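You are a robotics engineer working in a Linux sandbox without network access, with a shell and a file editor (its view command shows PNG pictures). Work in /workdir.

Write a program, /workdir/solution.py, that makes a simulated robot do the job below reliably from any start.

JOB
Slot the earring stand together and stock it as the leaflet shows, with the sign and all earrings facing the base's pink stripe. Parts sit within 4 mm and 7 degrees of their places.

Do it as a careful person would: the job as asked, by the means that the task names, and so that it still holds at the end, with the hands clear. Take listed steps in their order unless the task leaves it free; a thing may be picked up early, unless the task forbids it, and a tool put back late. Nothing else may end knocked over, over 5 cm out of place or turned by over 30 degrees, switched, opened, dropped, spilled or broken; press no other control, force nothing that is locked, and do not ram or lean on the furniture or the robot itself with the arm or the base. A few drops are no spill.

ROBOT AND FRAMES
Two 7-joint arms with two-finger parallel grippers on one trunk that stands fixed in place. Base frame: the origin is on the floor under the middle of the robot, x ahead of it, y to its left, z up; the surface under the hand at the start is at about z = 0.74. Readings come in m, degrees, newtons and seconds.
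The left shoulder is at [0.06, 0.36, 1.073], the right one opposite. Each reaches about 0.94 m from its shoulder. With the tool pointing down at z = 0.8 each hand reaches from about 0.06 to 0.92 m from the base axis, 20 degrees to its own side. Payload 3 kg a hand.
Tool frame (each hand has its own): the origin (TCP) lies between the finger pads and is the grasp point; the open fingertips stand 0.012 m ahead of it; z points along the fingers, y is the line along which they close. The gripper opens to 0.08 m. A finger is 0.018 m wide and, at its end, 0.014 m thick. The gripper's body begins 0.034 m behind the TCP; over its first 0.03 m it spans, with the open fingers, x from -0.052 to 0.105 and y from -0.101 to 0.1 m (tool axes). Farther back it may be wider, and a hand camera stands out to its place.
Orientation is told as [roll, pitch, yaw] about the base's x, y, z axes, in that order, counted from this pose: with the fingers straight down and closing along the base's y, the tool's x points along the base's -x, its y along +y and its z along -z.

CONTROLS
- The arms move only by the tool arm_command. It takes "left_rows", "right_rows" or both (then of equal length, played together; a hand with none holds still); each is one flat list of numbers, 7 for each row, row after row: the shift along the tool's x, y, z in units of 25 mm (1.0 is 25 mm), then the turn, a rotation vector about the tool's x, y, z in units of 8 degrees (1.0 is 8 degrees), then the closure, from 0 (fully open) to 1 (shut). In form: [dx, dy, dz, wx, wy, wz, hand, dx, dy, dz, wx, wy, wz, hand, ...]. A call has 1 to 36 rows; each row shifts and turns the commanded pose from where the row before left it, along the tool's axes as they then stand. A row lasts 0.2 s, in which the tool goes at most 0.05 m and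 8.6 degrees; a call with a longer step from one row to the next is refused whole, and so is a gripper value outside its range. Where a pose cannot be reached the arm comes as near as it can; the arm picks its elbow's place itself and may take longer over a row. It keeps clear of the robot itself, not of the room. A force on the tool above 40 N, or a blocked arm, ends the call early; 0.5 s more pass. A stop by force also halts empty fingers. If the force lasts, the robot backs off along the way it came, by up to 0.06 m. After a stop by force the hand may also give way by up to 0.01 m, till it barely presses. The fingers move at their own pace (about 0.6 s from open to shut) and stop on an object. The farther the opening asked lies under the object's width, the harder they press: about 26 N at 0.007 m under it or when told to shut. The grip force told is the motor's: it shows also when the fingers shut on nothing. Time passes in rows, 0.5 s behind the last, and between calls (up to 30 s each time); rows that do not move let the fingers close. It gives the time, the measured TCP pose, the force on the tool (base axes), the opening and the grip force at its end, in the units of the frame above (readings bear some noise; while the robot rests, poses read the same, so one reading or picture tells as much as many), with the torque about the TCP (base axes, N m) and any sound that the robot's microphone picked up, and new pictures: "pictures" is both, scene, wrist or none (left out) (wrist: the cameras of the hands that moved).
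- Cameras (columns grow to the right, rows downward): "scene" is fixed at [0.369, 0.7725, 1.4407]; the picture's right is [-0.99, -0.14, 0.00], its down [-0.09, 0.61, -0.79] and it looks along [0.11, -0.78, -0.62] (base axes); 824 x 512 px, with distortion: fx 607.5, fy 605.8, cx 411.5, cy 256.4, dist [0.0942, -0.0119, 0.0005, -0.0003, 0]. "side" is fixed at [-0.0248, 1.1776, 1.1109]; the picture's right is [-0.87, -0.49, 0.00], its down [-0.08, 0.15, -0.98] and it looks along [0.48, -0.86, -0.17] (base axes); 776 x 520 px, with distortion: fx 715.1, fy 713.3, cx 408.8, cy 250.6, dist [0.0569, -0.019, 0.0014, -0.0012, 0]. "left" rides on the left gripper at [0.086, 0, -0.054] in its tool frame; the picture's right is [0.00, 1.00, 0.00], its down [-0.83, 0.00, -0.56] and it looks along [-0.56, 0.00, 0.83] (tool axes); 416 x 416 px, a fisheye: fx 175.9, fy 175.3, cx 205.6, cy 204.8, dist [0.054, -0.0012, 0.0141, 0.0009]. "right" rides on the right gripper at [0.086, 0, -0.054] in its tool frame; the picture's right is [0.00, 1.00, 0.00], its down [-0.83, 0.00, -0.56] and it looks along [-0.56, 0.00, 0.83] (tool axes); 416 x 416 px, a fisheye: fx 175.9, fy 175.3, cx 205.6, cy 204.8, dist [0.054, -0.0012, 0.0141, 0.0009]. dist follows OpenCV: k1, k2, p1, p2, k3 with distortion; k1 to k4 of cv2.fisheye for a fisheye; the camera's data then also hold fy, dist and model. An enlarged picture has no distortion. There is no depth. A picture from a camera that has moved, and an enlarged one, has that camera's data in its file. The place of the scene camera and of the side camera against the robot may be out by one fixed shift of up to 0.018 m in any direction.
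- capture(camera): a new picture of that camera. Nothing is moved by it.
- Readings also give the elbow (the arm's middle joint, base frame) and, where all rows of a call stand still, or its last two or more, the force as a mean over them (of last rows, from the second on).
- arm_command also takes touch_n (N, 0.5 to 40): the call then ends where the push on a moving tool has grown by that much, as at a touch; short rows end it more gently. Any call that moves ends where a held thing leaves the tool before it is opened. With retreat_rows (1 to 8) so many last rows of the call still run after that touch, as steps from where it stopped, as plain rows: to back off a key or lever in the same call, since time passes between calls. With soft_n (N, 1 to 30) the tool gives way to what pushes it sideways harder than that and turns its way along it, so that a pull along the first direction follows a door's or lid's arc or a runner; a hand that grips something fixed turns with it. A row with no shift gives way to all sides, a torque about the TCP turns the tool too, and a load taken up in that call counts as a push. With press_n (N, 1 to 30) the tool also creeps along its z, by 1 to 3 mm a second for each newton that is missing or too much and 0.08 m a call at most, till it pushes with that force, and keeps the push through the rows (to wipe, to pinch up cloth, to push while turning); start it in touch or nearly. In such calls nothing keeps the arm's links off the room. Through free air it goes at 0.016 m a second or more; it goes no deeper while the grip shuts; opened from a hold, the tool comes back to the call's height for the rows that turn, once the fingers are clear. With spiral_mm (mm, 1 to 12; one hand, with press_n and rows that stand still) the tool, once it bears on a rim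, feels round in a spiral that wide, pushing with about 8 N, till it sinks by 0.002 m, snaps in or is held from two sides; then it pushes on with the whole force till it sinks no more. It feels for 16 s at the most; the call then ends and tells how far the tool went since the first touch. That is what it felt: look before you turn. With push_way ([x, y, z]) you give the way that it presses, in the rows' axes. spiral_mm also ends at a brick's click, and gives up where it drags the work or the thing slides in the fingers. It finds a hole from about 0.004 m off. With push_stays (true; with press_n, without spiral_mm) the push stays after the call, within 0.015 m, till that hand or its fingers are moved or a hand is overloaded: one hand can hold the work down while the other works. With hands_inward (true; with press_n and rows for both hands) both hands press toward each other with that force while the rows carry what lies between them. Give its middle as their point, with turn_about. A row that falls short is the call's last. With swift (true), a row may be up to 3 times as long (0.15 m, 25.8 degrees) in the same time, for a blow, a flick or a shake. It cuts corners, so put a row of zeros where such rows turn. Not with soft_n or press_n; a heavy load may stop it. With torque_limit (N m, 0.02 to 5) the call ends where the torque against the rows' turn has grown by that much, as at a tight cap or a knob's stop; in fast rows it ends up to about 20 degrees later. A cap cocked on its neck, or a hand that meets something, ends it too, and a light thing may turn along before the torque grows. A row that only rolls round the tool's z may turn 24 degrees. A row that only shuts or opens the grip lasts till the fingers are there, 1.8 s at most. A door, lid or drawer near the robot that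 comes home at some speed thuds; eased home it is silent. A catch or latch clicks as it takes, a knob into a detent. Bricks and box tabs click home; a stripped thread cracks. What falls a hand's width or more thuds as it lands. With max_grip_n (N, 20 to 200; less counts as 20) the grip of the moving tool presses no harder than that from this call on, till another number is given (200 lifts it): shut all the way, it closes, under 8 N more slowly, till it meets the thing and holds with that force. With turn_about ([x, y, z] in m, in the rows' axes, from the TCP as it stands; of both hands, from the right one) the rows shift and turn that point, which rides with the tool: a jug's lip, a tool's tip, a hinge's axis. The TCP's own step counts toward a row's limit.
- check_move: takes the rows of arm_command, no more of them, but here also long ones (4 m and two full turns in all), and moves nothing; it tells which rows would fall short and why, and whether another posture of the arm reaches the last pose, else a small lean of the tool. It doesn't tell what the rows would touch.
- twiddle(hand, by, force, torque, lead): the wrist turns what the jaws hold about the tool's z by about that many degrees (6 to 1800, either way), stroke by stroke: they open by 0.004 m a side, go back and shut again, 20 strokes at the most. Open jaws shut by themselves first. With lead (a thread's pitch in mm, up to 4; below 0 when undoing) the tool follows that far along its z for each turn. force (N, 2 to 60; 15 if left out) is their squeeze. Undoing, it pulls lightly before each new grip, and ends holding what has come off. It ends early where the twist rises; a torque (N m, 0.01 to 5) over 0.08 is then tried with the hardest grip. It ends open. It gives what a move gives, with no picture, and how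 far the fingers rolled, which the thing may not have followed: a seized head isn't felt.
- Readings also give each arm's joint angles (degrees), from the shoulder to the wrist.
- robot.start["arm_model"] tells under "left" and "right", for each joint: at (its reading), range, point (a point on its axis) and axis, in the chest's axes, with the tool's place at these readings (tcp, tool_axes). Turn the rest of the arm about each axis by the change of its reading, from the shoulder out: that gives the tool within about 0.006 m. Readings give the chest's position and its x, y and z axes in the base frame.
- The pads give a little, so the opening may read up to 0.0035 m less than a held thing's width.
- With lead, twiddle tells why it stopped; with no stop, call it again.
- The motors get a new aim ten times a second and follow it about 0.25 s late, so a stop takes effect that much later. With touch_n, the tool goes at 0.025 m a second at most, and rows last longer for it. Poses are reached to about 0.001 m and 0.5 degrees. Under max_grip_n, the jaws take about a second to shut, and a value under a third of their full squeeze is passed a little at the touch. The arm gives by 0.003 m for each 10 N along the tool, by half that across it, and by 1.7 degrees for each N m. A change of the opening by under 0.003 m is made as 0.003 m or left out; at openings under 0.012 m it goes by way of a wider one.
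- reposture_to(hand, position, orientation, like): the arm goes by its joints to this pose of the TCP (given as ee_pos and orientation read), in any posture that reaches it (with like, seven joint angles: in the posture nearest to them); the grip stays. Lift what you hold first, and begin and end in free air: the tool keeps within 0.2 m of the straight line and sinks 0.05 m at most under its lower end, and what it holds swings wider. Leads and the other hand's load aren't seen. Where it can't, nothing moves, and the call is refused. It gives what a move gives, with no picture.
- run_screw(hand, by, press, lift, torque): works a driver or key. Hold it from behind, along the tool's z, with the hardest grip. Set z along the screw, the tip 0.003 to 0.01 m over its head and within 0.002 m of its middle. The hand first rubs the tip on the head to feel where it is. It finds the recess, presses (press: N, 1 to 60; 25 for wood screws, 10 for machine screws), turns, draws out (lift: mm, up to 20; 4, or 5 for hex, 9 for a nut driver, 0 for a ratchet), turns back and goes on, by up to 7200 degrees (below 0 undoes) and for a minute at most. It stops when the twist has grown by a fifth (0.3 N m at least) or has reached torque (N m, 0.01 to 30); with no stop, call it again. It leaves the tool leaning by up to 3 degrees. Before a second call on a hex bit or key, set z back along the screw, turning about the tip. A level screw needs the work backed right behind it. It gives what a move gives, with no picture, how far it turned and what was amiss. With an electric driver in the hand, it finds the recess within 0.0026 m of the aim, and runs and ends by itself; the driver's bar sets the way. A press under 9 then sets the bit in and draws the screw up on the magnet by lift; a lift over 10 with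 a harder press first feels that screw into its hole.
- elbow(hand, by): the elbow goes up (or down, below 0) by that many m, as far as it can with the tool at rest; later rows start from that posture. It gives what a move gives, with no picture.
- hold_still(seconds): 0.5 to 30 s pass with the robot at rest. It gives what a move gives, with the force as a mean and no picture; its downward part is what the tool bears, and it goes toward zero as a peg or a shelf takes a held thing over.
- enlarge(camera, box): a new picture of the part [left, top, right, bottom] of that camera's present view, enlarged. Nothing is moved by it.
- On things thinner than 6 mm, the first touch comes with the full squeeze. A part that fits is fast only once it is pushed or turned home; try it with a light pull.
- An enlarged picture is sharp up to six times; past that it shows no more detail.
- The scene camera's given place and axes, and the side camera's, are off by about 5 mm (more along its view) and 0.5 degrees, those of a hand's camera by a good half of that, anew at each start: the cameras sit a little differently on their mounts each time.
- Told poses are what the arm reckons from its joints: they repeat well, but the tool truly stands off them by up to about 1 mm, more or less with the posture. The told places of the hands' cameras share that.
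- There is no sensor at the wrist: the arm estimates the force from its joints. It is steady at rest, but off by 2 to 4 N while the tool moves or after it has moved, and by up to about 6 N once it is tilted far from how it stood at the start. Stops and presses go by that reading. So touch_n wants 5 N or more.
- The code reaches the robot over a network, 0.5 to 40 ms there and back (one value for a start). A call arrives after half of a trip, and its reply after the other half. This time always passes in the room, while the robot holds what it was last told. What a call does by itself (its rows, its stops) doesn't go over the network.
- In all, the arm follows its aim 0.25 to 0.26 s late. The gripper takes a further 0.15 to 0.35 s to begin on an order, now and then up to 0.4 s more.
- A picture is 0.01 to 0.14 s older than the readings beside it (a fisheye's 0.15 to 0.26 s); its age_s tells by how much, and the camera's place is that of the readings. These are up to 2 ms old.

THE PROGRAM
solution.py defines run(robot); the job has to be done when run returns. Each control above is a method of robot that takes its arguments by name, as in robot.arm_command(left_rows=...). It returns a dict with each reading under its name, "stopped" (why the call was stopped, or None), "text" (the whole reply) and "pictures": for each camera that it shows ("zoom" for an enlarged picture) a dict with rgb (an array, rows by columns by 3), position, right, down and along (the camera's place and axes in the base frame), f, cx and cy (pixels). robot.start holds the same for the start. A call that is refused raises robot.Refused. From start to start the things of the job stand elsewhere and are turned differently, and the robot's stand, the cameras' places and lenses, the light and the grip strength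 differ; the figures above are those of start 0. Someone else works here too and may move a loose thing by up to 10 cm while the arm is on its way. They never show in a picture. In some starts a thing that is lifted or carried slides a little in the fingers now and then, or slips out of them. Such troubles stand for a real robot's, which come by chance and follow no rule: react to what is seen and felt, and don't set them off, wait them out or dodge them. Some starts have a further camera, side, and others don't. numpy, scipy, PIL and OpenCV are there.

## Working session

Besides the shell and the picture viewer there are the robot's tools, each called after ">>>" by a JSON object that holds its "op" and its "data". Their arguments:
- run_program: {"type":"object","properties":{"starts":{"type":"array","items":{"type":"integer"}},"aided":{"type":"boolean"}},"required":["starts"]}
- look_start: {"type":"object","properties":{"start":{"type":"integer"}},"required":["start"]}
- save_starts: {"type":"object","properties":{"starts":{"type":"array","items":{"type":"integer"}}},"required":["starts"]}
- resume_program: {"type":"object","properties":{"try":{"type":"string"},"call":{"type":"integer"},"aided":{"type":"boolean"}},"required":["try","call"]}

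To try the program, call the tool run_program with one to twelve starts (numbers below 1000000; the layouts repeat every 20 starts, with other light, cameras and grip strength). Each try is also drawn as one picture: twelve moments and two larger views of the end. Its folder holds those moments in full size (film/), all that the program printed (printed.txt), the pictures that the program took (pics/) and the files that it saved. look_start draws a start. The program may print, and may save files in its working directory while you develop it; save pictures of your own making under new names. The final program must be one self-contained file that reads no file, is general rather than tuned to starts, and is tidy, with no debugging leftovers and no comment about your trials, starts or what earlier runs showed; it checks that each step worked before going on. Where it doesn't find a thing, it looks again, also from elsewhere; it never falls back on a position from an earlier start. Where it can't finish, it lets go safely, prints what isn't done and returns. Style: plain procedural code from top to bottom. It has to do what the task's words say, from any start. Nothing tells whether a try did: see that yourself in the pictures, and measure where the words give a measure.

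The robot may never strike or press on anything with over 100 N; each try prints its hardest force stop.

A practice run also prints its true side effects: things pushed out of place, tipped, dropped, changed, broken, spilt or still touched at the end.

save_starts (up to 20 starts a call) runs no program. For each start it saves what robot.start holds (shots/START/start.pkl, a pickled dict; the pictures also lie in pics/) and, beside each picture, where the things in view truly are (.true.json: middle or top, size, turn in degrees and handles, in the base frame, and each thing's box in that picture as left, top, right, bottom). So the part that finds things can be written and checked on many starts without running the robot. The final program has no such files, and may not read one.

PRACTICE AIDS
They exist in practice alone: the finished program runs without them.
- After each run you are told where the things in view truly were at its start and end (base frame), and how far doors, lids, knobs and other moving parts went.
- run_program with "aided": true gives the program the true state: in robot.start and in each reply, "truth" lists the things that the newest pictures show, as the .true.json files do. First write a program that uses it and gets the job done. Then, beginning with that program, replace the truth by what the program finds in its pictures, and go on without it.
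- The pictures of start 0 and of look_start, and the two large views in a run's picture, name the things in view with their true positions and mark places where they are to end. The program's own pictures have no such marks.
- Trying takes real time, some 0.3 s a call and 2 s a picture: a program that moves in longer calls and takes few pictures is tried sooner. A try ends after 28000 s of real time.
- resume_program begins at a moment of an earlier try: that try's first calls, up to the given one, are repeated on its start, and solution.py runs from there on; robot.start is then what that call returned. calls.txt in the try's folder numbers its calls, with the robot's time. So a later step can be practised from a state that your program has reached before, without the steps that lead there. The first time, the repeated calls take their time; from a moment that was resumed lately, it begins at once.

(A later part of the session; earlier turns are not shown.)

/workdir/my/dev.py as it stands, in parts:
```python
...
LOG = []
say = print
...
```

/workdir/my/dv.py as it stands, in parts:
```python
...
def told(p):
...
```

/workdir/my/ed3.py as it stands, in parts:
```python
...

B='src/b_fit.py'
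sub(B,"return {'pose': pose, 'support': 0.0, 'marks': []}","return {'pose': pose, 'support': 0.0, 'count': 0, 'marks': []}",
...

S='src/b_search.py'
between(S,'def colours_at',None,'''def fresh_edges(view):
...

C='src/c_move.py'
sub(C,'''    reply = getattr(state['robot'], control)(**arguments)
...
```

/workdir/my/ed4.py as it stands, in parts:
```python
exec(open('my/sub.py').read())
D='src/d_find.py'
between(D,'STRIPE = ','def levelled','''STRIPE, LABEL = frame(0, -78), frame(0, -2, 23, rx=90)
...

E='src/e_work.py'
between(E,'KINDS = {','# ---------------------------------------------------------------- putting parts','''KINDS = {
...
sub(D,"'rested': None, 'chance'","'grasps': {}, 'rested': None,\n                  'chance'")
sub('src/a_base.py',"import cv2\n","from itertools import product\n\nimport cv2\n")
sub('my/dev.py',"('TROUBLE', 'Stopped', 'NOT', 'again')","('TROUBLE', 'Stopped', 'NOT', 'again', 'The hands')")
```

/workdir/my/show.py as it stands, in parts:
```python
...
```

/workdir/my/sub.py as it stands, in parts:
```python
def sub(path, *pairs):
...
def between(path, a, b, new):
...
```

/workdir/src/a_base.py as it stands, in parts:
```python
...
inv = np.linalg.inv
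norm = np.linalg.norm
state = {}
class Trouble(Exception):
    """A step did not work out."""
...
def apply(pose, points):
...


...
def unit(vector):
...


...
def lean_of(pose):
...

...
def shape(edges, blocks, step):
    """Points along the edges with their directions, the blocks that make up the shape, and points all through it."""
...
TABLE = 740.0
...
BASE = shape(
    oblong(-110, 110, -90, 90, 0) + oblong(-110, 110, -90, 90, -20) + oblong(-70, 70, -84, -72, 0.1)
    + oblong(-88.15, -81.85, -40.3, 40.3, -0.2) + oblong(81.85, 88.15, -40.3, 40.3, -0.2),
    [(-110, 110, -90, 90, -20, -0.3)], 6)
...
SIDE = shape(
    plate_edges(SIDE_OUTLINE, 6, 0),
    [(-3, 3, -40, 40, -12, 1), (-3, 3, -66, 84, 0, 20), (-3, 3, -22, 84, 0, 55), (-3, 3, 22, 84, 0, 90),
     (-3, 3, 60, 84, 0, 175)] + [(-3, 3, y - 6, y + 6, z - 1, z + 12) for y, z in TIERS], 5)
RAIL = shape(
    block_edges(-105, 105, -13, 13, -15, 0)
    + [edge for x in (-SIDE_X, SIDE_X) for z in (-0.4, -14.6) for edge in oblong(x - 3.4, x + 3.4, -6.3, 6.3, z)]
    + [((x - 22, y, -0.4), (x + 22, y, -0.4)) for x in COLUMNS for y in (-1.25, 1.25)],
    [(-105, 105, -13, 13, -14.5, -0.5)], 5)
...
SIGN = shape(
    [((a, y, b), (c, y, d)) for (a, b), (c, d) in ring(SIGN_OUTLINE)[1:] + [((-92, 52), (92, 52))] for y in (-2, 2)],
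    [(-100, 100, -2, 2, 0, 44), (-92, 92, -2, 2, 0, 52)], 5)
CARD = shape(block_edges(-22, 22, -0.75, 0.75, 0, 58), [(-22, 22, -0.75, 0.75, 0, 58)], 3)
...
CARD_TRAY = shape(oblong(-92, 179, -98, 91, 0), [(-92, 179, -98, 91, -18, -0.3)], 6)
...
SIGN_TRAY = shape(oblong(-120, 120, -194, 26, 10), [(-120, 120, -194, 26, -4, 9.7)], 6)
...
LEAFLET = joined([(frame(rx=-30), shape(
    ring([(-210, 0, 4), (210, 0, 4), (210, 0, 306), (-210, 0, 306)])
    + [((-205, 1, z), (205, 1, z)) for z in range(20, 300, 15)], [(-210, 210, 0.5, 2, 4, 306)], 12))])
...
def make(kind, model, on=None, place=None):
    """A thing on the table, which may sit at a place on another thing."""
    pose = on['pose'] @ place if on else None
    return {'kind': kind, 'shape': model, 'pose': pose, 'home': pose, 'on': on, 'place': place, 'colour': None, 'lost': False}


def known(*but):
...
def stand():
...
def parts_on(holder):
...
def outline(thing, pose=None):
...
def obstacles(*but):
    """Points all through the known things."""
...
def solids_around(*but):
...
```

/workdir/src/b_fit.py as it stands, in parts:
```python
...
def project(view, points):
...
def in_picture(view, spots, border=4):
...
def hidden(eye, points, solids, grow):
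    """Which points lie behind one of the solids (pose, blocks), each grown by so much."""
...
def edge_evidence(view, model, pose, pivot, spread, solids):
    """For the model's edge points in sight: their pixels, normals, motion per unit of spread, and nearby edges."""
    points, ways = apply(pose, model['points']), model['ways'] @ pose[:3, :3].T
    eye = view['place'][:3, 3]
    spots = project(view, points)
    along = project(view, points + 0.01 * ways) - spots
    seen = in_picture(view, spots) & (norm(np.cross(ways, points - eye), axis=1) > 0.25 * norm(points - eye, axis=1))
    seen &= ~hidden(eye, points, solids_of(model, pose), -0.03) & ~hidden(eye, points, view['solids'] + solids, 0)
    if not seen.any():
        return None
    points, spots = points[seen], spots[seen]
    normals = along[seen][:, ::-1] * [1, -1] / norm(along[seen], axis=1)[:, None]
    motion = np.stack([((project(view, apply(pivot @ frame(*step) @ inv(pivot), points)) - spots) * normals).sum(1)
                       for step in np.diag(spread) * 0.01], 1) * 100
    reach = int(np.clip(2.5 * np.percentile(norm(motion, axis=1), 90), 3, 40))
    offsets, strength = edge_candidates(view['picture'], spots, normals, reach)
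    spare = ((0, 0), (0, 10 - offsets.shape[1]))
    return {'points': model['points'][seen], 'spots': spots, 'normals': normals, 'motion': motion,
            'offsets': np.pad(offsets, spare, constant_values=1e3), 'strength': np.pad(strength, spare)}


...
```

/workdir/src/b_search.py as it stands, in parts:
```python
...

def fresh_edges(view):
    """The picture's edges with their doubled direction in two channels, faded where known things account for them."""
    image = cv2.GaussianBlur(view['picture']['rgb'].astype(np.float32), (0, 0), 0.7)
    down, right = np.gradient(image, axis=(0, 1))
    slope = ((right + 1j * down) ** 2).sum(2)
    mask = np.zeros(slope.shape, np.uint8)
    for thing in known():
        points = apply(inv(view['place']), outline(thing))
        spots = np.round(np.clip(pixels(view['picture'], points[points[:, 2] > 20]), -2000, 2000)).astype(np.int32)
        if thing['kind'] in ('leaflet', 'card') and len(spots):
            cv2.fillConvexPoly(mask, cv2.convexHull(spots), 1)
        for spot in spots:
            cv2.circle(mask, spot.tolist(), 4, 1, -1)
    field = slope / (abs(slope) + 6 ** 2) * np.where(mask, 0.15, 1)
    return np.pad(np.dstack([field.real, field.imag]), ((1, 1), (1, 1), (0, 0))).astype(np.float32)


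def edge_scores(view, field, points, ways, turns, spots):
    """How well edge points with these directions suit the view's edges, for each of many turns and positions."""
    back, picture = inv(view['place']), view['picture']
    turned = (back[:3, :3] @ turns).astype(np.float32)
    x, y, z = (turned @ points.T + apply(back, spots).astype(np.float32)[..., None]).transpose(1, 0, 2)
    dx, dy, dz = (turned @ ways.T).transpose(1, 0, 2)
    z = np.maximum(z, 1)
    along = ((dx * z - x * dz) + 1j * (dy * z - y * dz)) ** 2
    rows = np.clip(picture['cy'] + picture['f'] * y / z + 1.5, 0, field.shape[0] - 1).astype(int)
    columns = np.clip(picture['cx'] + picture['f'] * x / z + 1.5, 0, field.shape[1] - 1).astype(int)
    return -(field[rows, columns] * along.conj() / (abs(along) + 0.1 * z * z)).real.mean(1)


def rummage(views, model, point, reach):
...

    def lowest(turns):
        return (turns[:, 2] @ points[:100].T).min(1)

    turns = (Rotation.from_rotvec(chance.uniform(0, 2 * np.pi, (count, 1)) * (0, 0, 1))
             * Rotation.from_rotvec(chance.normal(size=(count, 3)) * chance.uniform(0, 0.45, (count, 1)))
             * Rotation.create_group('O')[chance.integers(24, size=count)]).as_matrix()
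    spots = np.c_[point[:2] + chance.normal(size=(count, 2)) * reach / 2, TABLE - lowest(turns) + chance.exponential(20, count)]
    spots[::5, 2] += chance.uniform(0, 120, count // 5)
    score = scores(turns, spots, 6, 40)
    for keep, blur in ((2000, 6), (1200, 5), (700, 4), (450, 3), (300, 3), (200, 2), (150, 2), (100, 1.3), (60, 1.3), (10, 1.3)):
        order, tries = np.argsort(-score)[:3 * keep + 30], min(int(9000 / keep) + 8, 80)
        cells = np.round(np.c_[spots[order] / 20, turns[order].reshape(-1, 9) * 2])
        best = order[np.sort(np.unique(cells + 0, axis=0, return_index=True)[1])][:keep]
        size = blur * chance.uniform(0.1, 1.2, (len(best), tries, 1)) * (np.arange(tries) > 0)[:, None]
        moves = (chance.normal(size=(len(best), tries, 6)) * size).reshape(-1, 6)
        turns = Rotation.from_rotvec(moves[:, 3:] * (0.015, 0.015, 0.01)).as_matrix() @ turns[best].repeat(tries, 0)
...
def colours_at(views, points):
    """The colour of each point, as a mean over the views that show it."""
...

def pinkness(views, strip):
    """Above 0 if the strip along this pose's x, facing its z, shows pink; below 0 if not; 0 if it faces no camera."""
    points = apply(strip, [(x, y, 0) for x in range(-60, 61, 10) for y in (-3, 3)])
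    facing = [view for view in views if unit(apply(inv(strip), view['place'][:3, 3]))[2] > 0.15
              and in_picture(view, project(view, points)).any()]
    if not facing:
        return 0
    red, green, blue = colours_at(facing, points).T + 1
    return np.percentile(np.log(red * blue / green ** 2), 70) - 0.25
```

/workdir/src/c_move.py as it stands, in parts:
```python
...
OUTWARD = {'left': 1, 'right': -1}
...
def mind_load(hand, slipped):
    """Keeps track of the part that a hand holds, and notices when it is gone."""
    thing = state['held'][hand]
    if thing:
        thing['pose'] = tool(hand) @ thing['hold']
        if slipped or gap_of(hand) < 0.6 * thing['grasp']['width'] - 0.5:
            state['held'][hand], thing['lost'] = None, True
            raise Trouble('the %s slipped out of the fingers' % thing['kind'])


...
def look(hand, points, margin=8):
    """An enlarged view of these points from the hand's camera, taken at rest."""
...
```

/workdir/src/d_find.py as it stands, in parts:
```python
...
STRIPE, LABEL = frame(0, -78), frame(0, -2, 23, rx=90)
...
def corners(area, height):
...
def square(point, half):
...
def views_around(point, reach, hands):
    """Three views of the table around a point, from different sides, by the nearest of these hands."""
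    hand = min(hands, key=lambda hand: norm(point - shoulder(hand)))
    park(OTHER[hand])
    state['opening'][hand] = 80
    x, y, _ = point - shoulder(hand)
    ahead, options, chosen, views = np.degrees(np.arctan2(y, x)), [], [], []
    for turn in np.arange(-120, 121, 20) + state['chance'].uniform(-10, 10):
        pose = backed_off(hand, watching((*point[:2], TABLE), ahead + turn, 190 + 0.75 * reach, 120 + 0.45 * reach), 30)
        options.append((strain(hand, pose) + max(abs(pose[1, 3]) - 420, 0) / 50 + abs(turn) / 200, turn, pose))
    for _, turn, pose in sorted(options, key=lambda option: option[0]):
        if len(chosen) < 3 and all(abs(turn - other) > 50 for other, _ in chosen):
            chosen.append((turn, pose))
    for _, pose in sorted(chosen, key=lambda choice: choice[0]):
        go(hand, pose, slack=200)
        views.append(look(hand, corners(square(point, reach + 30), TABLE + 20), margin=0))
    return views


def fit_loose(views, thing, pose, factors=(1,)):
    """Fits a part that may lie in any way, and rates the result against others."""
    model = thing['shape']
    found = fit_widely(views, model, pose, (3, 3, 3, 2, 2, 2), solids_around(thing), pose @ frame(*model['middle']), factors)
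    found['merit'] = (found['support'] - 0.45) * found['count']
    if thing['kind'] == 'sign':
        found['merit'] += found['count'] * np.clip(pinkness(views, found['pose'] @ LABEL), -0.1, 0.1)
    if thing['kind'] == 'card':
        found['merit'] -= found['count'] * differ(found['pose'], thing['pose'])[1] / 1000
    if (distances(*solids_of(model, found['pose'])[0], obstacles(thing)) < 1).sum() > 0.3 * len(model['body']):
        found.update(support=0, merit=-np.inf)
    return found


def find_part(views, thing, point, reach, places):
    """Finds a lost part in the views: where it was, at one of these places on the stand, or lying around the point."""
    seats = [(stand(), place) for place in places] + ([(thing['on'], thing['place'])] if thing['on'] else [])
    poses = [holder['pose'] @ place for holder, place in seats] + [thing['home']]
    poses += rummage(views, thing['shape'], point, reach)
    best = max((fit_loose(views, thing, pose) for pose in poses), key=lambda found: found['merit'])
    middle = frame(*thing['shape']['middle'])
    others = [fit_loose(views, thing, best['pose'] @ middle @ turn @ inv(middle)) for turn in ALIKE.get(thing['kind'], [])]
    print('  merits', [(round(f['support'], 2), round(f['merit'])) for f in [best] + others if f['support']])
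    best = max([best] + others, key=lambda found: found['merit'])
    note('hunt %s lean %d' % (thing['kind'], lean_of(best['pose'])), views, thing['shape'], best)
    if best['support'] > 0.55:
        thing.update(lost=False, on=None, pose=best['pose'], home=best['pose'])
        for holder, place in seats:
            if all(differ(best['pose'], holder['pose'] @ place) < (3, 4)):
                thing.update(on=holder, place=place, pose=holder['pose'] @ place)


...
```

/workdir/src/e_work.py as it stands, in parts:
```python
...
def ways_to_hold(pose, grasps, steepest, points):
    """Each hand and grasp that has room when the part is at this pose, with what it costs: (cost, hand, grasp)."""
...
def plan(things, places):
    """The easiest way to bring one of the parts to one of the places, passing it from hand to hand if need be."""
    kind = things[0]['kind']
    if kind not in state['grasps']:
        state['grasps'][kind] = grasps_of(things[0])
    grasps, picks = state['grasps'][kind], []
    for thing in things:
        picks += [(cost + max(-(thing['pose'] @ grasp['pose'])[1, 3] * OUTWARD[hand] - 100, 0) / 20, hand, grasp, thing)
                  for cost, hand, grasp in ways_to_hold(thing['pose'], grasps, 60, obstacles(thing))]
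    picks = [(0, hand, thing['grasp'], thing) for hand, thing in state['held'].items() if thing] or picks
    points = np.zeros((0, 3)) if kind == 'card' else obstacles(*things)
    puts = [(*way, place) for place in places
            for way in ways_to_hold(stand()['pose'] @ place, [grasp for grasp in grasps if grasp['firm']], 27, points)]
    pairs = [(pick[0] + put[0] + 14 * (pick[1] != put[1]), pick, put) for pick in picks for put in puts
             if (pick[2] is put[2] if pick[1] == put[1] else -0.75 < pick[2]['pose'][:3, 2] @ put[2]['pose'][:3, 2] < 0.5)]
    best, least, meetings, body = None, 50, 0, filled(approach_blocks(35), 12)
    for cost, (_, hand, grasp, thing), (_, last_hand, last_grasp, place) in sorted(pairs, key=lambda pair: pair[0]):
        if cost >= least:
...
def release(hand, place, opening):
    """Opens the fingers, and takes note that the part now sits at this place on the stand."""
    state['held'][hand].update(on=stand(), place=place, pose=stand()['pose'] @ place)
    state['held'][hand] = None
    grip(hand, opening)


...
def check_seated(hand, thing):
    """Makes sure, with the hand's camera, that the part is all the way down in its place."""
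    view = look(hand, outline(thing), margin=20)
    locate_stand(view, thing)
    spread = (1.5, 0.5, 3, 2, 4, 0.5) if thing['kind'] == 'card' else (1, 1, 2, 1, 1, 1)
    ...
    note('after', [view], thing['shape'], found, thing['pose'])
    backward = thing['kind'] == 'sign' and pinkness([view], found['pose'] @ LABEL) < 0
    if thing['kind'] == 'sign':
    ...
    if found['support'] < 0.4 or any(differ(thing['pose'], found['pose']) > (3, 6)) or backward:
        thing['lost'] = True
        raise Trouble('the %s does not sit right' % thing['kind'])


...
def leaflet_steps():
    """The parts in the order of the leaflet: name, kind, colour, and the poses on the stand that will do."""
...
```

```bash
cd /workdir; sed -n '/^INJECT/,$p' runs/021_start100/debug.txt | grep -v "settle \|SAVE\|recognise\|refine\|stand" | cut -c1-170 | head -42; echo; grep -h "PLAN\|hunt\|SHORT\|TROUBLE\|INJECT" runs/021_start1{01,14,09}/debug.txt | awk '/INJECT/{p=4} /TROUBLE|SHORT/{p=p<3?3:p} p-->0' | cut -c1-210
```

```text
INJECT side 0 [ 559.5    -1.24 1001.85   -0.21    0.4     1.5 ]
STOP right the held thing left the tool [ 559.5    -1.24 1001.85   -0.21    0.4     1.5 ] 137.8 0.0
TROUBLE the side slipped out of the fingers
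WIDE left [-0.061, 0.4449, 1.3638] [ 356.6   230.39 1061.24    0.1    -0.4    -0.2 ]
WIDE left [-0.027, 0.427, 1.3809] [ 419.91  292.57 1068.97   -0.2    -0.      0.2 ]
  merits [(0.81, 248)]
  25 hunt side lean 90 0.81 [ 505.75  -35.79  762.66 -104.76]
PLAN right side 0.56 [  0.  72. 152.   0.  -0.  90.] 6 161.6 
  26 take 0.66 [ 0.39 -0.94 -0.67  0.09 -0.23  0.15]
gap 6.0 [ 0.63  0.11  0.01  0.    0.1  -0.19] [-1.0, 0.7, 0.5]
  27 own 0.82 0.7 [-0.17  0.3  -0.41  0.08 -0.04  0.01]
settled [ 0.96 -0.14 17.06 -0.16 -0.29 -0.06]
STOP right stopped in row 3 (right hand): the force on the tool changed by as much as was asked; the  [558.95  -2.1  927.6   -0.2    0.2    1.5 ] 193.9 6.0
down True [ 1.18  0.82 16.13 -0.06 -0.29 -0.06] [-1.4, 0.5, 0.1] 193.9
MISS
  29 own 0.76 0.42 [0.69 0.02 2.22 0.04 0.19 0.01]
settled [ 0.19 -0.47 16.55 -0.05 -0.23 -0.1 ]
STOP right stopped in row 4 (right hand): the force on the tool changed by as much as was asked; the  [558.14  -0.73 927.77  -0.1    0.1    1.5 ] 208.1 6.0
down True [ 0.19 -0.73 14.27 -0.15 -0.23 -0.1 ] [-0.7, 1.0, -0.2] 208.1
MISS
  31 own 0.78 0.45 [ 0.35  0.03 -0.18  0.    0.08  0.02]
settled [-1.11  0.13 16.47 -0.14  0.16 -0.11]
STOP right stopped in row 4 (right hand): the force on the tool changed by as much as was asked; the  [559.94  -0.84 927.71   0.4    0.01   1.5 ] 222.3 6.0
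down True [-1.37  0.63 14.37 -0.14  0.26 -0.11] [-0.9, -0.3, 0.3] 222.3
MISS
  33 own 0.80 0.45 [ 0.23 -0.01 -0.2   0.01  0.13  0.03]
settled [ 0.67  0.19 15.54  0.03 -0.25 -0.17]
STOP right stopped in row 4 (right hand): the force on the tool changed by as much as was asked; the  [559.37  -1.33 927.49  -0.1   -0.2    1.5 ] 229.7 6.0
down True [ 0.37  0.03 14.07 -0.07 -0.25 -0.17] [-0.9, 0.1, 0.6] 229.7
MISS
  35 own 0.79 0.47 [ 0.18 -0.01 -0.15  0.01  0.15  0.02]
settled [ 0.1   0.56 16.58 -0.22 -0.07  0.12]
STOP right stopped in row 4 (right hand): the force on the tool changed by as much as was asked; the  [560.1   -1.11 927.09   0.1    0.     1.9 ] 235.8 6.0
down True [ 0.33 -0.08 14.33 -0.42 -0.07  0.22] [-1.3, 0.4, 0.6] 235.8
MISS
  37 own 0.79 0.4 [ 0.15 -0.01 -0.09 -0.01  0.06  0.01]
settled [-0.3  -1.02 15.65 -0.08  0.04 -0.16]
STOP right stopped in row 4 (right hand): the force on the tool changed by as much as was asked; the  [558.83  -1.52 927.05   0.21  -0.4    1.5 ] 240.5 6.0
down True [-0.18 -0.63 14.05 -0.08  0.04 -0.16] [-1.4, -0.1, 0.0] 240.5
MISS
TROUBLE the side does not go in
WIDE left [-0.064, 0.4419, 1.364] [ 355.41  230.27 1061.47   -0.1    -0.2     0.3 ]

INJECT side 1 [ 564.25 -140.7  1002.58    0.02    0.3    -6.9 ]
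TROUBLE the side slipped out of the fingers
  30 hunt side lean 96 0.7 [ 531.05 -154.78  769.16 -152.07]
PLAN right side 19.53 [  9.51  72.   126.91 145.62   0.   105.8 ] 24 186.1 ('HANDOVER', array([  0.,  72., 152.,   0.,  -0.,  90.]))
INJECT rail 2 [469.48 120.11 922.51   0.15  -0.17 -97.4 ]
TROUBLE the rail slipped out of the fingers
  44 hunt rail lean 0 0.94 [480.41 241.43 768.99 -98.09]
PLAN left rail 0.67 [ 0.   0.   0.5  0.  -0.   0. ] 26 311.2 
INJECT sign 5 [ 569.68  -54.74 1000.19   -0.     -0.    -96.4 ]
TROUBLE the sign slipped out of the fingers
  65 hunt sign lean 34 0.53 [559.17 -44.35 751.85 -94.73]
  66 hunt sign lean 27 0.94 [551.87 -23.53 750.3  -96.33]
SHORT right [ 491.23   96.28 1182.86  -11.9   -48.19  -99.23] [490.38  97.11 813.66 -11.87 -48.4  -99.15] [28.6, 38.0, 51.4, 62.5, -61.0, 122.2, -192.5]
TROUBLE the hand fell short of its goal
  71 hunt sign lean 27 0.81 [553.72 -23.76 751.43 -95.82]
PLAN right sign 22.16 [-90.   0.  30.   0. -48.   0.] 4 548.7 ('HANDOVER', array([50.,  0., 44.,  0., 12.,  0.]))
SHORT right [ 500.8    57.24  909.65    1.08  -45.12 -129.42] [490.08  99.16 817.12 -11.71 -48.66 -98.71] [37.4, 32.3, 17.3, 98.9, -41.1, 75.4, -151.7]
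TROUBLE the hand fell short of its goal
SHORT right [ 554.1  -274.26  936.25  -12.18   14.59   28.09] [ 366. -290. 1061.    0.   -0.    0.] [20.5, 10.4, -7.0, 124.7, -12.5, 60.1, -7.2]
  76 hunt sign lean 90 0.8 [639.27 -19.81 742.11 -60.26]
PLAN right sign 19.15 [-65.  10.  26. -90.  -0.   0.] 52 599.3 ('HANDOVER', array([51.25,  0.  , 49.87,  0.  , 12.  ,  0.  ]))
TROUBLE the sign does not sit right
  89 hunt sign lean 0 0.8 [572.52 -54.   905.39  83.58]
PLAN left sign 3.84 [-25.     0.    44.   -37.42  -0.   176.07] 4 713.6 
INJECT side 1 [599.17 -95.36 944.25  -0.11  -0.2   -3.6 ]
TROUBLE the side slipped out of the fingers
  30 hunt side lean 0 0.8 [527.11 -90.57 759.59 -93.33]
PLAN left rail 0.62 [ 0.   0.   0.5  0.  -0.   0. ] 26 193.2 
INJECT rail 3 [505.33  78.04 937.72  -9.85  -9.26 -92.23]
TROUBLE the rail slipped out of the fingers
  43 hunt rail lean 14 0.84 [482.34 159.34 795.8  -94.49]
PLAN left rail 0.76 [ 1.66  0.    0.33  0.   12.    0.  ] 26 290.0 
INJECT sign 5 [ 597.81   29.64 1016.32    0.08   -0.08  -93.2 ]
TROUBLE the sign slipped out of the fingers
  59 hunt sign lean 49 0.81 [596.5  106.47 815.9  -96.91]
PLAN left sign 2.16 [ 0.  0. 44.  0. 24.  0.] 4 398.4 
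INJECT side 0 [ 507.3  -170.37 1001.61   -0.5     0.21   -2.2 ]
TROUBLE the side slipped out of the fingers
  25 hunt side lean 90 0.67 [ 506.01 -294.15  790.05 -108.23]
PLAN right side 0.53 [  0.  72. 152.   0.  -0.  90.] 6 155.9 
INJECT rail 3 [387.05  83.82 922.03   9.52   9.47 -95.66]
TROUBLE the rail slipped out of the fingers
  49 hunt rail lean 0 0.91 [343.05 197.56 768.77  78.23]
PLAN left rail 0.8 [ -1.66   0.     0.33 -18.82  -0.   179.01] 26 337.3 
INJECT sign 5 [ 496.86   -3.35 1015.24    0.15   -0.17  -96.8 ]
TROUBLE the sign slipped out of the fingers
  65 hunt sign lean 90 0.86 [380.41 190.99 755.76 -27.38]
PLAN left sign 20.36 [-65.    10.    26.     0.   127.28 127.28] 52 455.3 ('HANDOVER', array([ 75.,   0.,  50.,   0.,  -0., 180.]))
SHORT left [ 467.75   18.65 1170.93  -35.66  -64.71 -153.7 ] [ 464.47   12.02 1175.1   -34.21  -63.92 -154.32] [24.4, -7.4, -0.1, 120.6, 53.6, 75.2, -164.0]
```

```bash
cd /workdir; awk '$1>500 && $1<572' runs/021_start101/track.txt | grep right | cut -c1-190 | tail -32; grep -B1 -h " hunt sign" runs/021_start101/debug.txt; python3 my/show.py 021:101 3 1.25 65 76
```

```text
500.5 right [ 503.1   51.2 1204.6    1.   -44.8 -130.6] [0.193, -0.23, 1.3421] [32.3, 21.1, 28.1, 74.5, -39.1, 107.0, -168.4] [656. -31. 103. 128.]
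503.1 right [ 490.9   96.4 1183.1  -11.8  -48.3  -99.2] [0.235, -0.1911, 1.291] [28.6, 38.0, 51.4, 62.6, -61.0, 122.2, -192.5] [679. -37. 110. 156.]
505.2 right [ 491.2   96.3 1182.9  -11.9  -48.2  -99.2] [0.235, -0.1909, 1.2899] [28.6, 38.0, 51.4, 62.5, -61.0, 122.2, -192.5] [680. -36. 110. 156.]
506.9 right [ 486.7  105.5 1194.5  -12.   -48.1  -99.3] [0.262, -0.179, 1.256] [24.6, 51.4, 77.2, 56.2, -83.2, 135.1, -190.9] [690. -37. 113. 157.]
509.0 right [ 471.6   51.7 1203.9    2.5  -48.4 -132.4] [0.2811, -0.262, 1.293] [3.9, 45.5, 88.3, 75.8, -70.4, 129.7, -149.4] [643. -32. 104. 122.]
512.3 right [ 449.7   15.2 1225.8   16.   -44.6 -166.1] [0.141, -0.2783, 1.3781] [19.2, 7.2, 38.4, 89.4, -31.0, 102.7, -131.7] [614. -27. 101.  89.]
514.6 right [ 434.6  -38.3 1225.8  -21.1   28.6  150.9] [0.0767, -0.3089, 1.3951] [14.4, -7.1, 33.6, 103.2, -19.7, 93.4, -106.3] [567. -23.  95.  58.]
516.1 right [ 419.6  -93.  1225.4  -19.5   14.5  119.1] [0.0181, -0.327, 1.395] [10.7, -19.2, 28.8, 114.3, -10.3, 87.7, -81.9] [523. -19.  90.  29.]
518.5 right [ 404.6 -147.7 1226.3  -15.3    5.4   86.8] [-0.0331, -0.3351, 1.385] [6.1, -29.4, 25.2, 122.7, -2.7, 85.4, -58.7] [486. -14.  87.   2.]
521.2 right [ 389.1 -202.7 1226.5   -9.5    0.3   53.3] [-0.058, -0.371, 1.3771] [13.9, -35.4, 12.1, 129.1, -2.2, 85.6, -29.3] [455.  -9.  87. -23.]
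523.4 right [ 378.5 -246.2 1226.    -4.5   -0.6   26.9] [-0.0829, -0.363, 1.3659] [7.3, -40.3, 10.5, 132.4, 2.2, 87.1, -11.7] [438.  -5.  87. -41.]
526.5 right [ 365.9 -290.7 1061.2    0.     0.2   -0.1] [-0.1002, -0.3471, 1.3569] [1.1, -43.7, 10.9, 158.5, 8.4, 65.1, 5.5] [299.   0.  65. -58.]
539.4 right [453.   19.6 988.2   0.1  -0.  -28.1] [0.1581, -0.3, 1.3791] [2.2, 7.3, 42.5, 124.8, -6.4, 50.0, 76.6] [ 474.    0.   50. -117.]
542.5 right [453.9 -29.5 988.6  -0.2  -0.2   2.4] [0.1259, -0.3068, 1.388] [-1.9, 0.5, 42.0, 131.2, -0.8, 48.4, 38.2] [443.  -0.  48. -83.]
543.9 right [455.7 -79.  988.3  -0.   -0.3  32.3] [0.097, -0.3109, 1.3939] [-2.6, -5.5, 37.8, 136.9, 4.4, 47.2, -0.3] [415.  -0.  47. -48.]
546.3 right [ 500.7 -103.9  988.9   -0.2    0.4   62.4] [0.1301, -0.3181, 1.389] [-3.9, -0.3, 34.1, 131.8, -0.1, 48.7, -32.2] [440.  -0.  49. -13.]
547.6 right [ 546.7 -128.5  988.8    0.2    0.2   92.4] [0.1618, -0.3271, 1.3819] [-6.2, 5.1, 32.0, 126.0, -3.3, 50.0, -64.6] [468.   0.  50.  22.]
556.2 right [534.  -78.4 967.1  -9.1   8.4 128.3] [0.1901, -0.3178, 1.37] [-3.9, 11.5, 38.0, 122.6, -21.3, 52.4, -81.3] [482. -13.  51.  42.]
558.0 right [521.3 -27.4 945.4 -14.7  24.5 162.4] [0.226, -0.297, 1.3471] [3.5, 20.3, 39.7, 115.6, -36.6, 61.3, -100.8] [510. -23.  56.  65.]
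561.0 right [ 511.5   14.6  928.    11.3  -37.8 -160.4] [0.2311, -0.249, 1.328] [22.7, 24.9, 26.3, 108.6, -39.3, 67.0, -125.7] [540. -29.  62.  87.]
563.3 right [ 500.8   57.3  909.5    1.   -45.1 -129.3] [0.251, -0.2121, 1.292] [28.6, 34.5, 28.1, 98.3, -46.5, 78.6, -149.0] [580. -33.  71. 111.]
565.1 right [ 500.8   57.2  909.7    1.1  -45.1 -129.4] [0.2321, -0.198, 1.298] [37.4, 32.3, 17.3, 98.9, -41.1, 75.4, -151.7] [580. -33.  71. 111.]
566.3 right [ 500.8   57.2  909.6    1.1  -45.1 -129.4] [0.2321, -0.198, 1.298] [37.4, 32.3, 17.3, 98.9, -41.1, 75.4, -151.7] [580. -33.  71. 111.]
567.0 right [ 500.5   58.3  910.8    1.1  -45.1 -129.4] [0.232, -0.1972, 1.2981] [37.5, 32.3, 17.3, 98.7, -41.1, 75.5, -151.7] [580. -33.  72. 111.]
567.9 right [ 500.6   58.2  910.8    1.1  -45.1 -129.4] [0.232, -0.1972, 1.2981] [37.5, 32.3, 17.3, 98.7, -41.1, 75.5, -151.7] [580. -33.  71. 111.]
569.6 right [ 511.1    2.9  923.1   10.2  -44.8 -162.7] [0.219, -0.228, 1.3261] [34.2, 24.8, 13.7, 107.4, -35.3, 69.5, -124.9] [548. -30.  67.  83.]
571.1 right [522.  -52.9 936.  -14.9  35.3 153.2] [0.2038, -0.2551, 1.3471] [31.5, 18.6, 9.6, 114.0, -29.7, 65.4, -99.4] [521. -27.  64.  56.]
  merits [(0.6, 8), (0.37, -9), (0.37, -20), (0.53, 9)]
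  65 hunt sign lean 34 0.53 [559.17 -44.35 751.85 -94.73]
  merits [(0.94, 39), (0.84, 22), (0.84, 30), (0.97, 29)]
  66 hunt sign lean 27 0.94 [551.87 -23.53 750.3  -96.33]
--
  merits [(0.81, 12), (0.68, 6), (0.68, 10), (0.78, 9)]
  71 hunt sign lean 27 0.81 [553.72 -23.76 751.43 -95.82]
--
  merits [(0.8, 101), (0.66, 73), (0.66, 63), (0.8, 88)]
  76 hunt sign lean 90 0.8 [639.27 -19.81 742.11 -60.26]
--
  merits [(0.79, 48), (0.76, 59), (0.76, 40), (0.8, 69)]
  89 hunt sign lean 0 0.8 [572.52 -54.   905.39  83.58]
```

View /workdir/my/a.png

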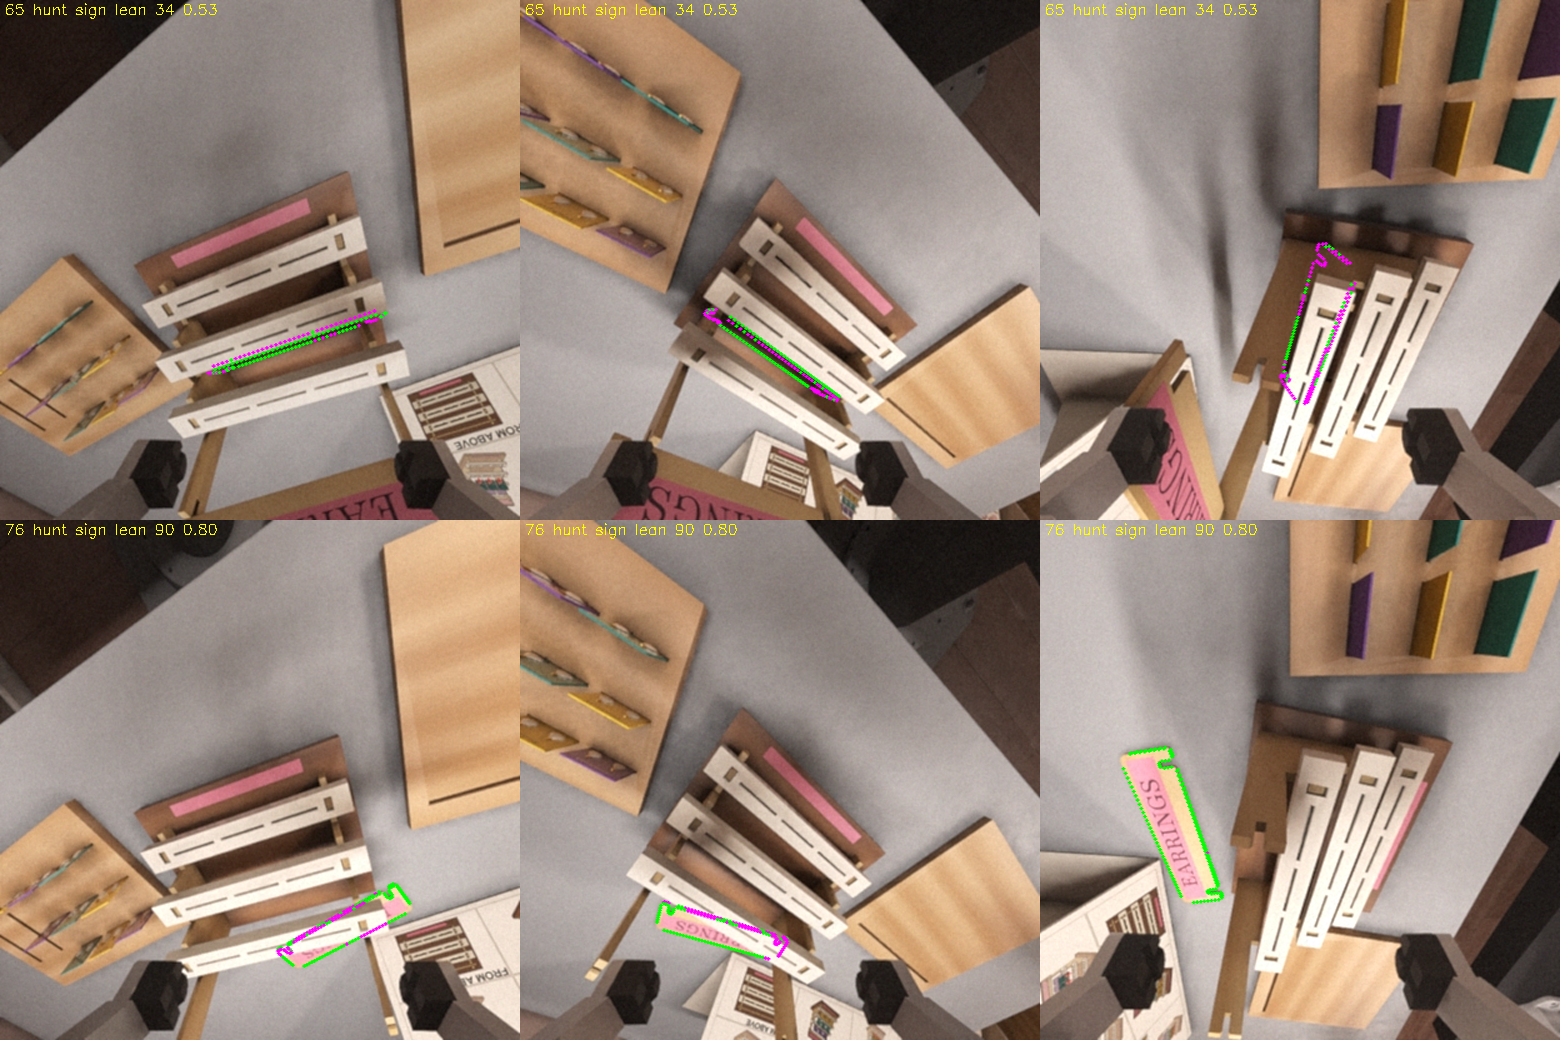

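```bash
cd /workdir; python3 - <<'P'
import pickle
s=pickle.load(open('/workdir/shots/8/start.pkl','rb'))
print(s['arm_model']['left']['range'])
P
grep -A7 "HANDOVER" runs/021_start109/debug.txt | cut -c1-200; awk '$1>478 && $1<503' runs/021_start109/track.txt | cut -c1-190 | tail -14
python3 - <<'P'
exec(open('/workdir/my/sub.py').read())
S='src/b_search.py'
between(S,'def fresh_edges','def edge_scores','''def known_edges(view):
    """The pixels of a view that the edges of the known things, or the print on them, account for."""
    mask = np.zeros(view['picture']['rgb'].shape[:2], np.uint8)
    for thing in known():
        points = outline(thing)
        points = points[apply(inv(view['place']), points)[:, 2] > 20]
        spots = np.round(np.clip(project(view, points), -2000, 2000)).astype(np.int32)
        if thing['kind'] in ('leaflet', 'card') and len(spots):
            cv2.fillConvexPoly(mask, cv2.convexHull(spots), 1)
        for spot in spots[~hidden(view['place'][:3, 3], points, solids_around(), -0.5)]:
            cv2.circle(mask, spot.tolist(), 4, 1, -1)
    return mask > 0


def fresh_edges(view):
    """The picture's edges with their doubled direction in two channels, faded where they are accounted for."""
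    image = cv2.GaussianBlur(view['picture']['rgb'].astype(np.float32), (0, 0), 0.7)
    down, right = np.gradient(image, axis=(0, 1))
    slope = ((right + 1j * down) ** 2).sum(2)
    field = slope / (abs(slope) + 6 ** 2) * np.where(view['known'], 0.15, 1)
    return np.pad(np.dstack([field.real, field.imag]), ((1, 1), (1, 1), (0, 0))).astype(np.float32)


''')
sub(S,"chance.uniform(0, 120, count // 5)","chance.uniform(0, 190, count // 5)")
between(S,'def pinkness',None,'''def pinkness(views, strip, solids=()):
    """Above 0 if the strip along this pose's x, facing its z, shows pink; below 0 if not; 0 if it is out of sight."""
    points, colours = apply(strip, [(x, y, 0) for x in range(-60, 61, 10) for y in (-3, 3)]), []
    for view in views:
        eye = view['place'][:3, 3]
        if unit(apply(inv(strip), eye))[2] > 0.15:
            seen = in_picture(view, project(view, points)) & ~hidden(eye, points, view['solids'] + list(solids), 0)
            colours += list(colours_at([view], points)[seen])
    if len(colours) < 6:
        return 0
    red, green, blue = np.transpose(colours) + 1
    return np.percentile(np.log(red * blue / green ** 2), 70) - 0.2
''')
sub('src/b_fit.py','''    if not seen.any():
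''','''    if 'known' in view:
        seen[seen] = ~view['known'][tuple(np.round(spots[seen]).astype(int).T[::-1])]
    if not seen.any():
''')
D='src/d_find.py'
sub(D,"190 + 0.75 * reach, 120 + 0.45 * reach","280 + reach / 2, 170 + reach / 4",
"views.append(look(hand, corners(square(point, reach + 30), TABLE + 20), margin=0))",
"views.append(look(hand, np.r_[corners(square(point, reach + 30), TABLE), corners(square(point, 60), TABLE + 170)], margin=0))",
"pinkness(views, found['pose'] @ LABEL), -0.1","pinkness(views, found['pose'] @ LABEL, solids_around(thing)), -0.1",
"    seats = [(stand(), place)","    views = [{**view, 'known': known_edges(view)} for view in views]\n    seats = [(stand(), place)",
"    if best['support'] > 0.55:\n","    if best['support'] > 0.55 and best['count'] > 0.4 * len(thing['shape']['points']):\n",
"(round(f['support'], 2), round(f['merit']))","(round(f['support'], 2), f['count'], round(f['merit']))")
E='src/e_work.py'
sub(E,"pinkness([view], found['pose'] @ LABEL) < 0","pinkness([view], found['pose'] @ LABEL) < -0.05",
'''        picks += [(cost + max(-(thing['pose'] @ grasp['pose'])[1, 3] * OUTWARD[hand] - 100, 0) / 20, hand, grasp, thing)
                  for cost, hand, grasp in ways_to_hold(thing['pose'], grasps, 60, obstacles(thing))]
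''','''        for cost, hand, grasp in ways_to_hold(thing['pose'], grasps, 60, obstacles(thing)):
            crossing = -apply(thing['pose'] @ grasp['pose'], (0, 0, -150))[1] * OUTWARD[hand]
            picks.append((cost + max(crossing - 100, 0) / 20 - 40 * thing['fallen'], hand, grasp, thing))
''','''passing it from hand to hand if need be."""''','''passing it from hand to hand if need be.

    A part that has fallen goes first, as it may lie in the way of the others.
    """''')
sub('src/c_move.py',"state['held'][hand], thing['lost'] = None, True","state['held'][hand] = None\n            thing.update(lost=True, fallen=True)")
sub(E,"        thing['lost'] = True\n        raise Trouble('the %s does not sit right'","        thing.update(lost=True, fallen=True)\n        raise Trouble('the %s does not sit right'")
sub('src/a_base.py',"'colour': None, 'lost': False}","'colour': None,\n            'lost': False, 'fallen': False}")
P
cat > my/h5.py <<'P'
# replay logged hunts: h5.py RUNGLOB
exec(open('my/dv.py').read()); exec(open('my/dev.py').read())
OUT=[]
def print(*a): OUT.append(a)
from multiprocessing import Pool
MID={'side':(0,9,81.5),'rail':(0,0,-7.5),'sign':(0,0,26),'card':(0,0,29)}
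NAME={'side':'stepped side','rail':'card rail','sign':'header sign','card':'display card'}
M={'side':SIDE,'rail':RAIL,'sign':SIGN,'card':CARD,'base':BASE,'card tray':CARD_TRAY,'sign tray':SIGN_TRAY,'leaflet':LEAFLET}
D=[]
for g in sys.argv[1:]:
  for d in sorted(glob.glob('runs/%s*'%g)):
    if not os.path.exists(d+'/log.pkl'): continue
    L=pickle.load(open(d+'/log.pkl','rb')); T=sorted(int(f.split('trouble')[-1][:-4]) for f in glob.glob(d+'/trouble*.pkl'))
    for i,l in enumerate(L):
        before=[t for t in T if t<=i]
        if l['tag'].startswith('hunt') and before: D.append((d,i,l,before[-1]))
def one(k):
    d,i,l,t=D[k]; t0=time.time(); st=pickle.load(open(d+'/trouble%d.pkl'%t,'rb')); kind=l['tag'].split()[1]
    for x in st['things']: x.update(shape=M[x['kind']]); x.setdefault('fallen',False)
    lost=[x for x in st['things'] if x['lost'] and x['kind']==kind] or [min([x for x in st['things'] if x['kind']==kind],key=lambda x:norm(x['pose'][:3,3]-l['pose'][:3,3]))]
    thing=lost[0]; thing['lost']=True
    state.update(st); state['chance']=np.random.default_rng(k)
    n=len(parts_on(stand())); views=[{a:b for a,b in v.items() if a!='known'} for v in l['views']]
    find_part(views,thing,apply(thing['pose'],thing['shape']['middle']),150,leaflet_steps()[n][3])
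    b=LOG[-1]; c=apply(b['pose'],MID[kind])
    tr=[x for x in l['truth'] if NAME[kind] in x['name']]
    t=min(tr,key=lambda t:norm(c-np.array(t['centre'])*1000)) if tr else {'centre':(0,0,0),'tilt':-1}
    return '%s #%d %s %s err %.0f tilt %d/%d %s'%(d[5:],i,kind,'LOST' if thing['lost'] else 'seat' if thing['on'] else 'ok',norm(c-np.array(t['centre'])*1000),t['tilt'],lean_of(b['pose']),[o[1] for o in OUT if o[0]=='  merits'][-1])
with Pool(2) as p:
    for s in p.map(one,range(len(D)),1): say(s)
P
export OMP_NUM_THREADS=1; python3 my/h5.py 021
```

```text
[[-164.0, 164.0], [-99.0, 99.0], [-164.0, 164.0], [6.0, 174.0], [-164.0, 164.0], [-33.0, 179.0], [-209.0, 119.0]]
PLAN right side 15.4 [  7.43 -52.69  16.    84.22  37.5   37.5 ] 32 186.3 ('HANDOVER', array([  0.,  72., 152.,   0.,  -0.,  90.]))
  31 take 0.67 [ 0.54 -0.3  -0.03  0.12 -0.11  0.1 ]
gap 31.099999999999998 [ 0.03  0.72 -0.2  -0.08 -0.35 -0.24] [0.6, -1.8, -1.0]
WIDE right [-0.02, -0.434, 1.3807] [ 385.33  -78.03 1133.2    44.9    -0.06    0.13]
  32 take 0.78 [ 0.98  0.55 -0.82 -0.65 -0.17 -1.29]
gap 5.8999999999999995 [-0.17  0.08 -0.02 -0.34  0.14 -0.13] [0.8, -0.2, -1.8]
WIDE right [-0.02, -0.434, 1.3807] [ 385.03  -78.73 1133.4    44.8    -0.06    0.13]
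WIDE right [-0.0541, -0.4489, 1.366] [ 385.33 -128.03 1183.1    44.8    -0.06    0.13]
--
PLAN left sign 20.36 [-65.    10.    26.     0.   127.28 127.28] 52 455.3 ('HANDOVER', array([ 75.,   0.,  50.,   0.,  -0., 180.]))
  66 take 0.7 [ 0.62  0.34 -0.59 -0.06  0.    0.08]
   settle 4 [-0.53 -0.12 -1.35 -0.25 -0.01 -0.1 ] [ 0.33 -0.43  1.35] [34.5, 21.9, -5.8, 147.7, 11.9, 10.8, -22.7] [-5.4, 3.8, 16.1]
gap 50.8 [-1.23  1.38 -1.36 -0.15 -0.11  0.2 ] [-1.0, 2.8, 14.8]
SHORT left [ 467.75   18.65 1170.93  -35.66  -64.71 -153.7 ] [ 464.47   12.02 1175.1   -34.21  -63.92 -154.32] [24.4, -7.4, -0.1, 120.6, 53.6, 75.2, -164.0]
  67 take 0.77 [ 1.19  1.65 -0.06  1.39  0.32 -0.46]
gap 3.2 [ 0.48  0.45  0.44 -0.04  0.1  -0.01] [-0.2, -1.9, -1.2]
  68 own 0.58 0.51 [-0.07  0.62 -0.4   0.06 -0.03 -0.03]
480.7 left [446.3 168.5 767.3  -0.   -0.  -40.1] [0.2252, 0.2569, 1.336] [34.5, 21.9, -5.8, 147.7, 11.9, 10.8, -22.7] [358.  -0.  11.  31.]
482.3 left [447.8 169.2 767.3  -0.1  -0.1 -40.4] [0.226, 0.2579, 1.335] [33.9, 21.9, -5.5, 147.6, 12.0, 10.7, -23.3] [358.  -1.  11.  30.]
483.4 left [446.  168.8 779.2  -1.    0.5 -40.6] [0.217, 0.2671, 1.3441] [32.9, 19.4, -4.8, 148.3, 12.0, 13.0, -24.0] [355.  -5.  13.  27.]
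485.6 left [452.3 129.4 892.8 -15.   -3.3 -73.7] [0.148, 0.315, 1.3843] [22.3, 3.0, 5.7, 145.5, 26.0, 33.4, -68.1] [371. -27.  34. -24.]
487.3 left [ 457.2   90.8  991.3  -27.1  -16.1 -105.9] [0.1092, 0.3329, 1.3951] [21.8, -4.9, 4.9, 138.5, 36.5, 51.0, -106.1] [407. -36.  51. -61.]
489.0 left [ 463.    50.4 1089.9  -35.5  -38.1 -134.1] [0.096, 0.3412, 1.397] [23.1, -7.5, 2.0, 128.9, 45.3, 65.9, -138.5] [455. -45.  66. -93.]
490.6 left [ 467.7   18.7 1170.9  -35.7  -64.7 -153.7] [0.098, 0.3431, 1.3969] [24.4, -7.4, -0.1, 120.6, 53.6, 75.2, -164.0] [ 494.  -54.   75. -119.]
492.3 right [ 463.2 -326.7 1091.6   10.5    0.8   36. ] [0.009, -0.3632, 1.3949] [1.7, -23.7, -0.9, 139.6, 10.0, 68.3, -39.2] [402.  10.  68.  -5.]
494.0 right [ 507.2 -240.1 1113.1   22.    -5.2   71.4] [0.0678, -0.364, 1.3991] [11.4, -13.3, -3.8, 127.3, 20.4, 72.7, -71.8] [463.  21.  73.  28.]
495.7 right [ 551.4 -153.1 1135.4   31.8  -18.9  105.6] [0.13, -0.345, 1.392] [16.4, -1.9, -4.0, 113.4, 31.8, 77.4, -105.8] [526.  32.  78.  61.]
497.3 right [ 588.1  -81.6 1153.    36.3  -37.6  131.7] [0.181, -0.3253, 1.3739] [17.2, 8.1, -1.5, 100.8, 41.2, 80.6, -133.8] [576.  41.  81.  89.]
498.8 right [ 624.7   -8.6 1171.4   34.8  -62.2  154.2] [0.2338, -0.3038, 1.3431] [16.3, 19.5, 3.3, 85.8, 48.6, 83.2, -159.3] [627.  50.  84. 115.]
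500.8 right [ 599.8  -66.8 1120.5   34.7  -63.5  153.8] [0.208, -0.3232, 1.3621] [13.0, 13.2, 2.0, 101.0, 50.0, 80.5, -169.4] [576.  50.  81. 125.]
502.6 right [ 609.1  -29.  1136.4   35.4  -64.   152.7] [0.2199, -0.3132, 1.3541] [14.6, 16.2, 3.6, 95.3, 50.7, 80.1, -164.7] [596.  52.  81. 120.]
021_start100 #25 side ok err 1 tilt 90/90 [(0.8, 528, 185)]
021_start100 #93 side ok err 1 tilt 15/14 [(0.77, 421, 133)]
021_start100 #94 side ok err 1 tilt 15/14 [(0.77, 404, 130)]
021_start100 #95 side LOST err 19 tilt 15/4 [(0.34, 195, -21)]
021_start101 #30 side ok err 1 tilt 97/96 [(0.72, 641, 173)]
021_start101 #44 rail ok err 1 tilt 0/0 [(0.94, 586, 285), (0.71, 317, 83), (0.94, 442, 215), (0.62, 461, 77)]
021_start101 #65 sign LOST err 361 tilt 14/12 [(0.5, 152, 7), (0.35, 180, -36), (0.35, 180, -18), (0.35, 136, -28)]
021_start101 #66 sign LOST err 93 tilt 53/28 [(0.49, 3, 0), (0.25, 70, -21), (0.24, 70, -15), (0.23, 76, -23)]
021_start101 #71 sign LOST err 94 tilt 53/27 [(0.56, 3, 0), (0.29, 5, -1), (0.28, 5, -1), (0.56, 3, 0)]
021_start101 #76 sign ok err 1 tilt 90/90 [(0.81, 244, 112), (0.64, 255, 49), (0.64, 255, 74), (0.81, 244, 88)]
021_start101 #89 sign ok err 0 tilt 0/179 [(0.78, 138, 31), (0.86, 124, 51), (0.86, 124, 39), (0.78, 138, 45)]
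021_start109 #25 side ok err 2 tilt 90/90 [(0.67, 535, 120)]
021_start109 #49 rail ok err 1 tilt 0/0 [(0.91, 578, 268), (0.57, 396, 49), (0.91, 450, 206), (0.64, 444, 84)]
021_start109 #65 sign ok err 2 tilt 90/90 [(0.9, 207, 72), (0.59, 272, 37), (0.59, 272, 10), (0.94, 181, 88)]
021_start114 #30 side seat err 0 tilt 0/0 [(0.8, 564, 197)]
021_start114 #43 rail ok err 1 tilt 15/15 [(0.84, 338, 133), (0.62, 293, 50), (0.79, 230, 79), (0.54, 325, 30)]
021_start114 #59 sign ok err 1 tilt 49/49 [(0.85, 265, 133), (0.78, 262, 87), (0.78, 262, 114), (0.85, 263, 105)]
```

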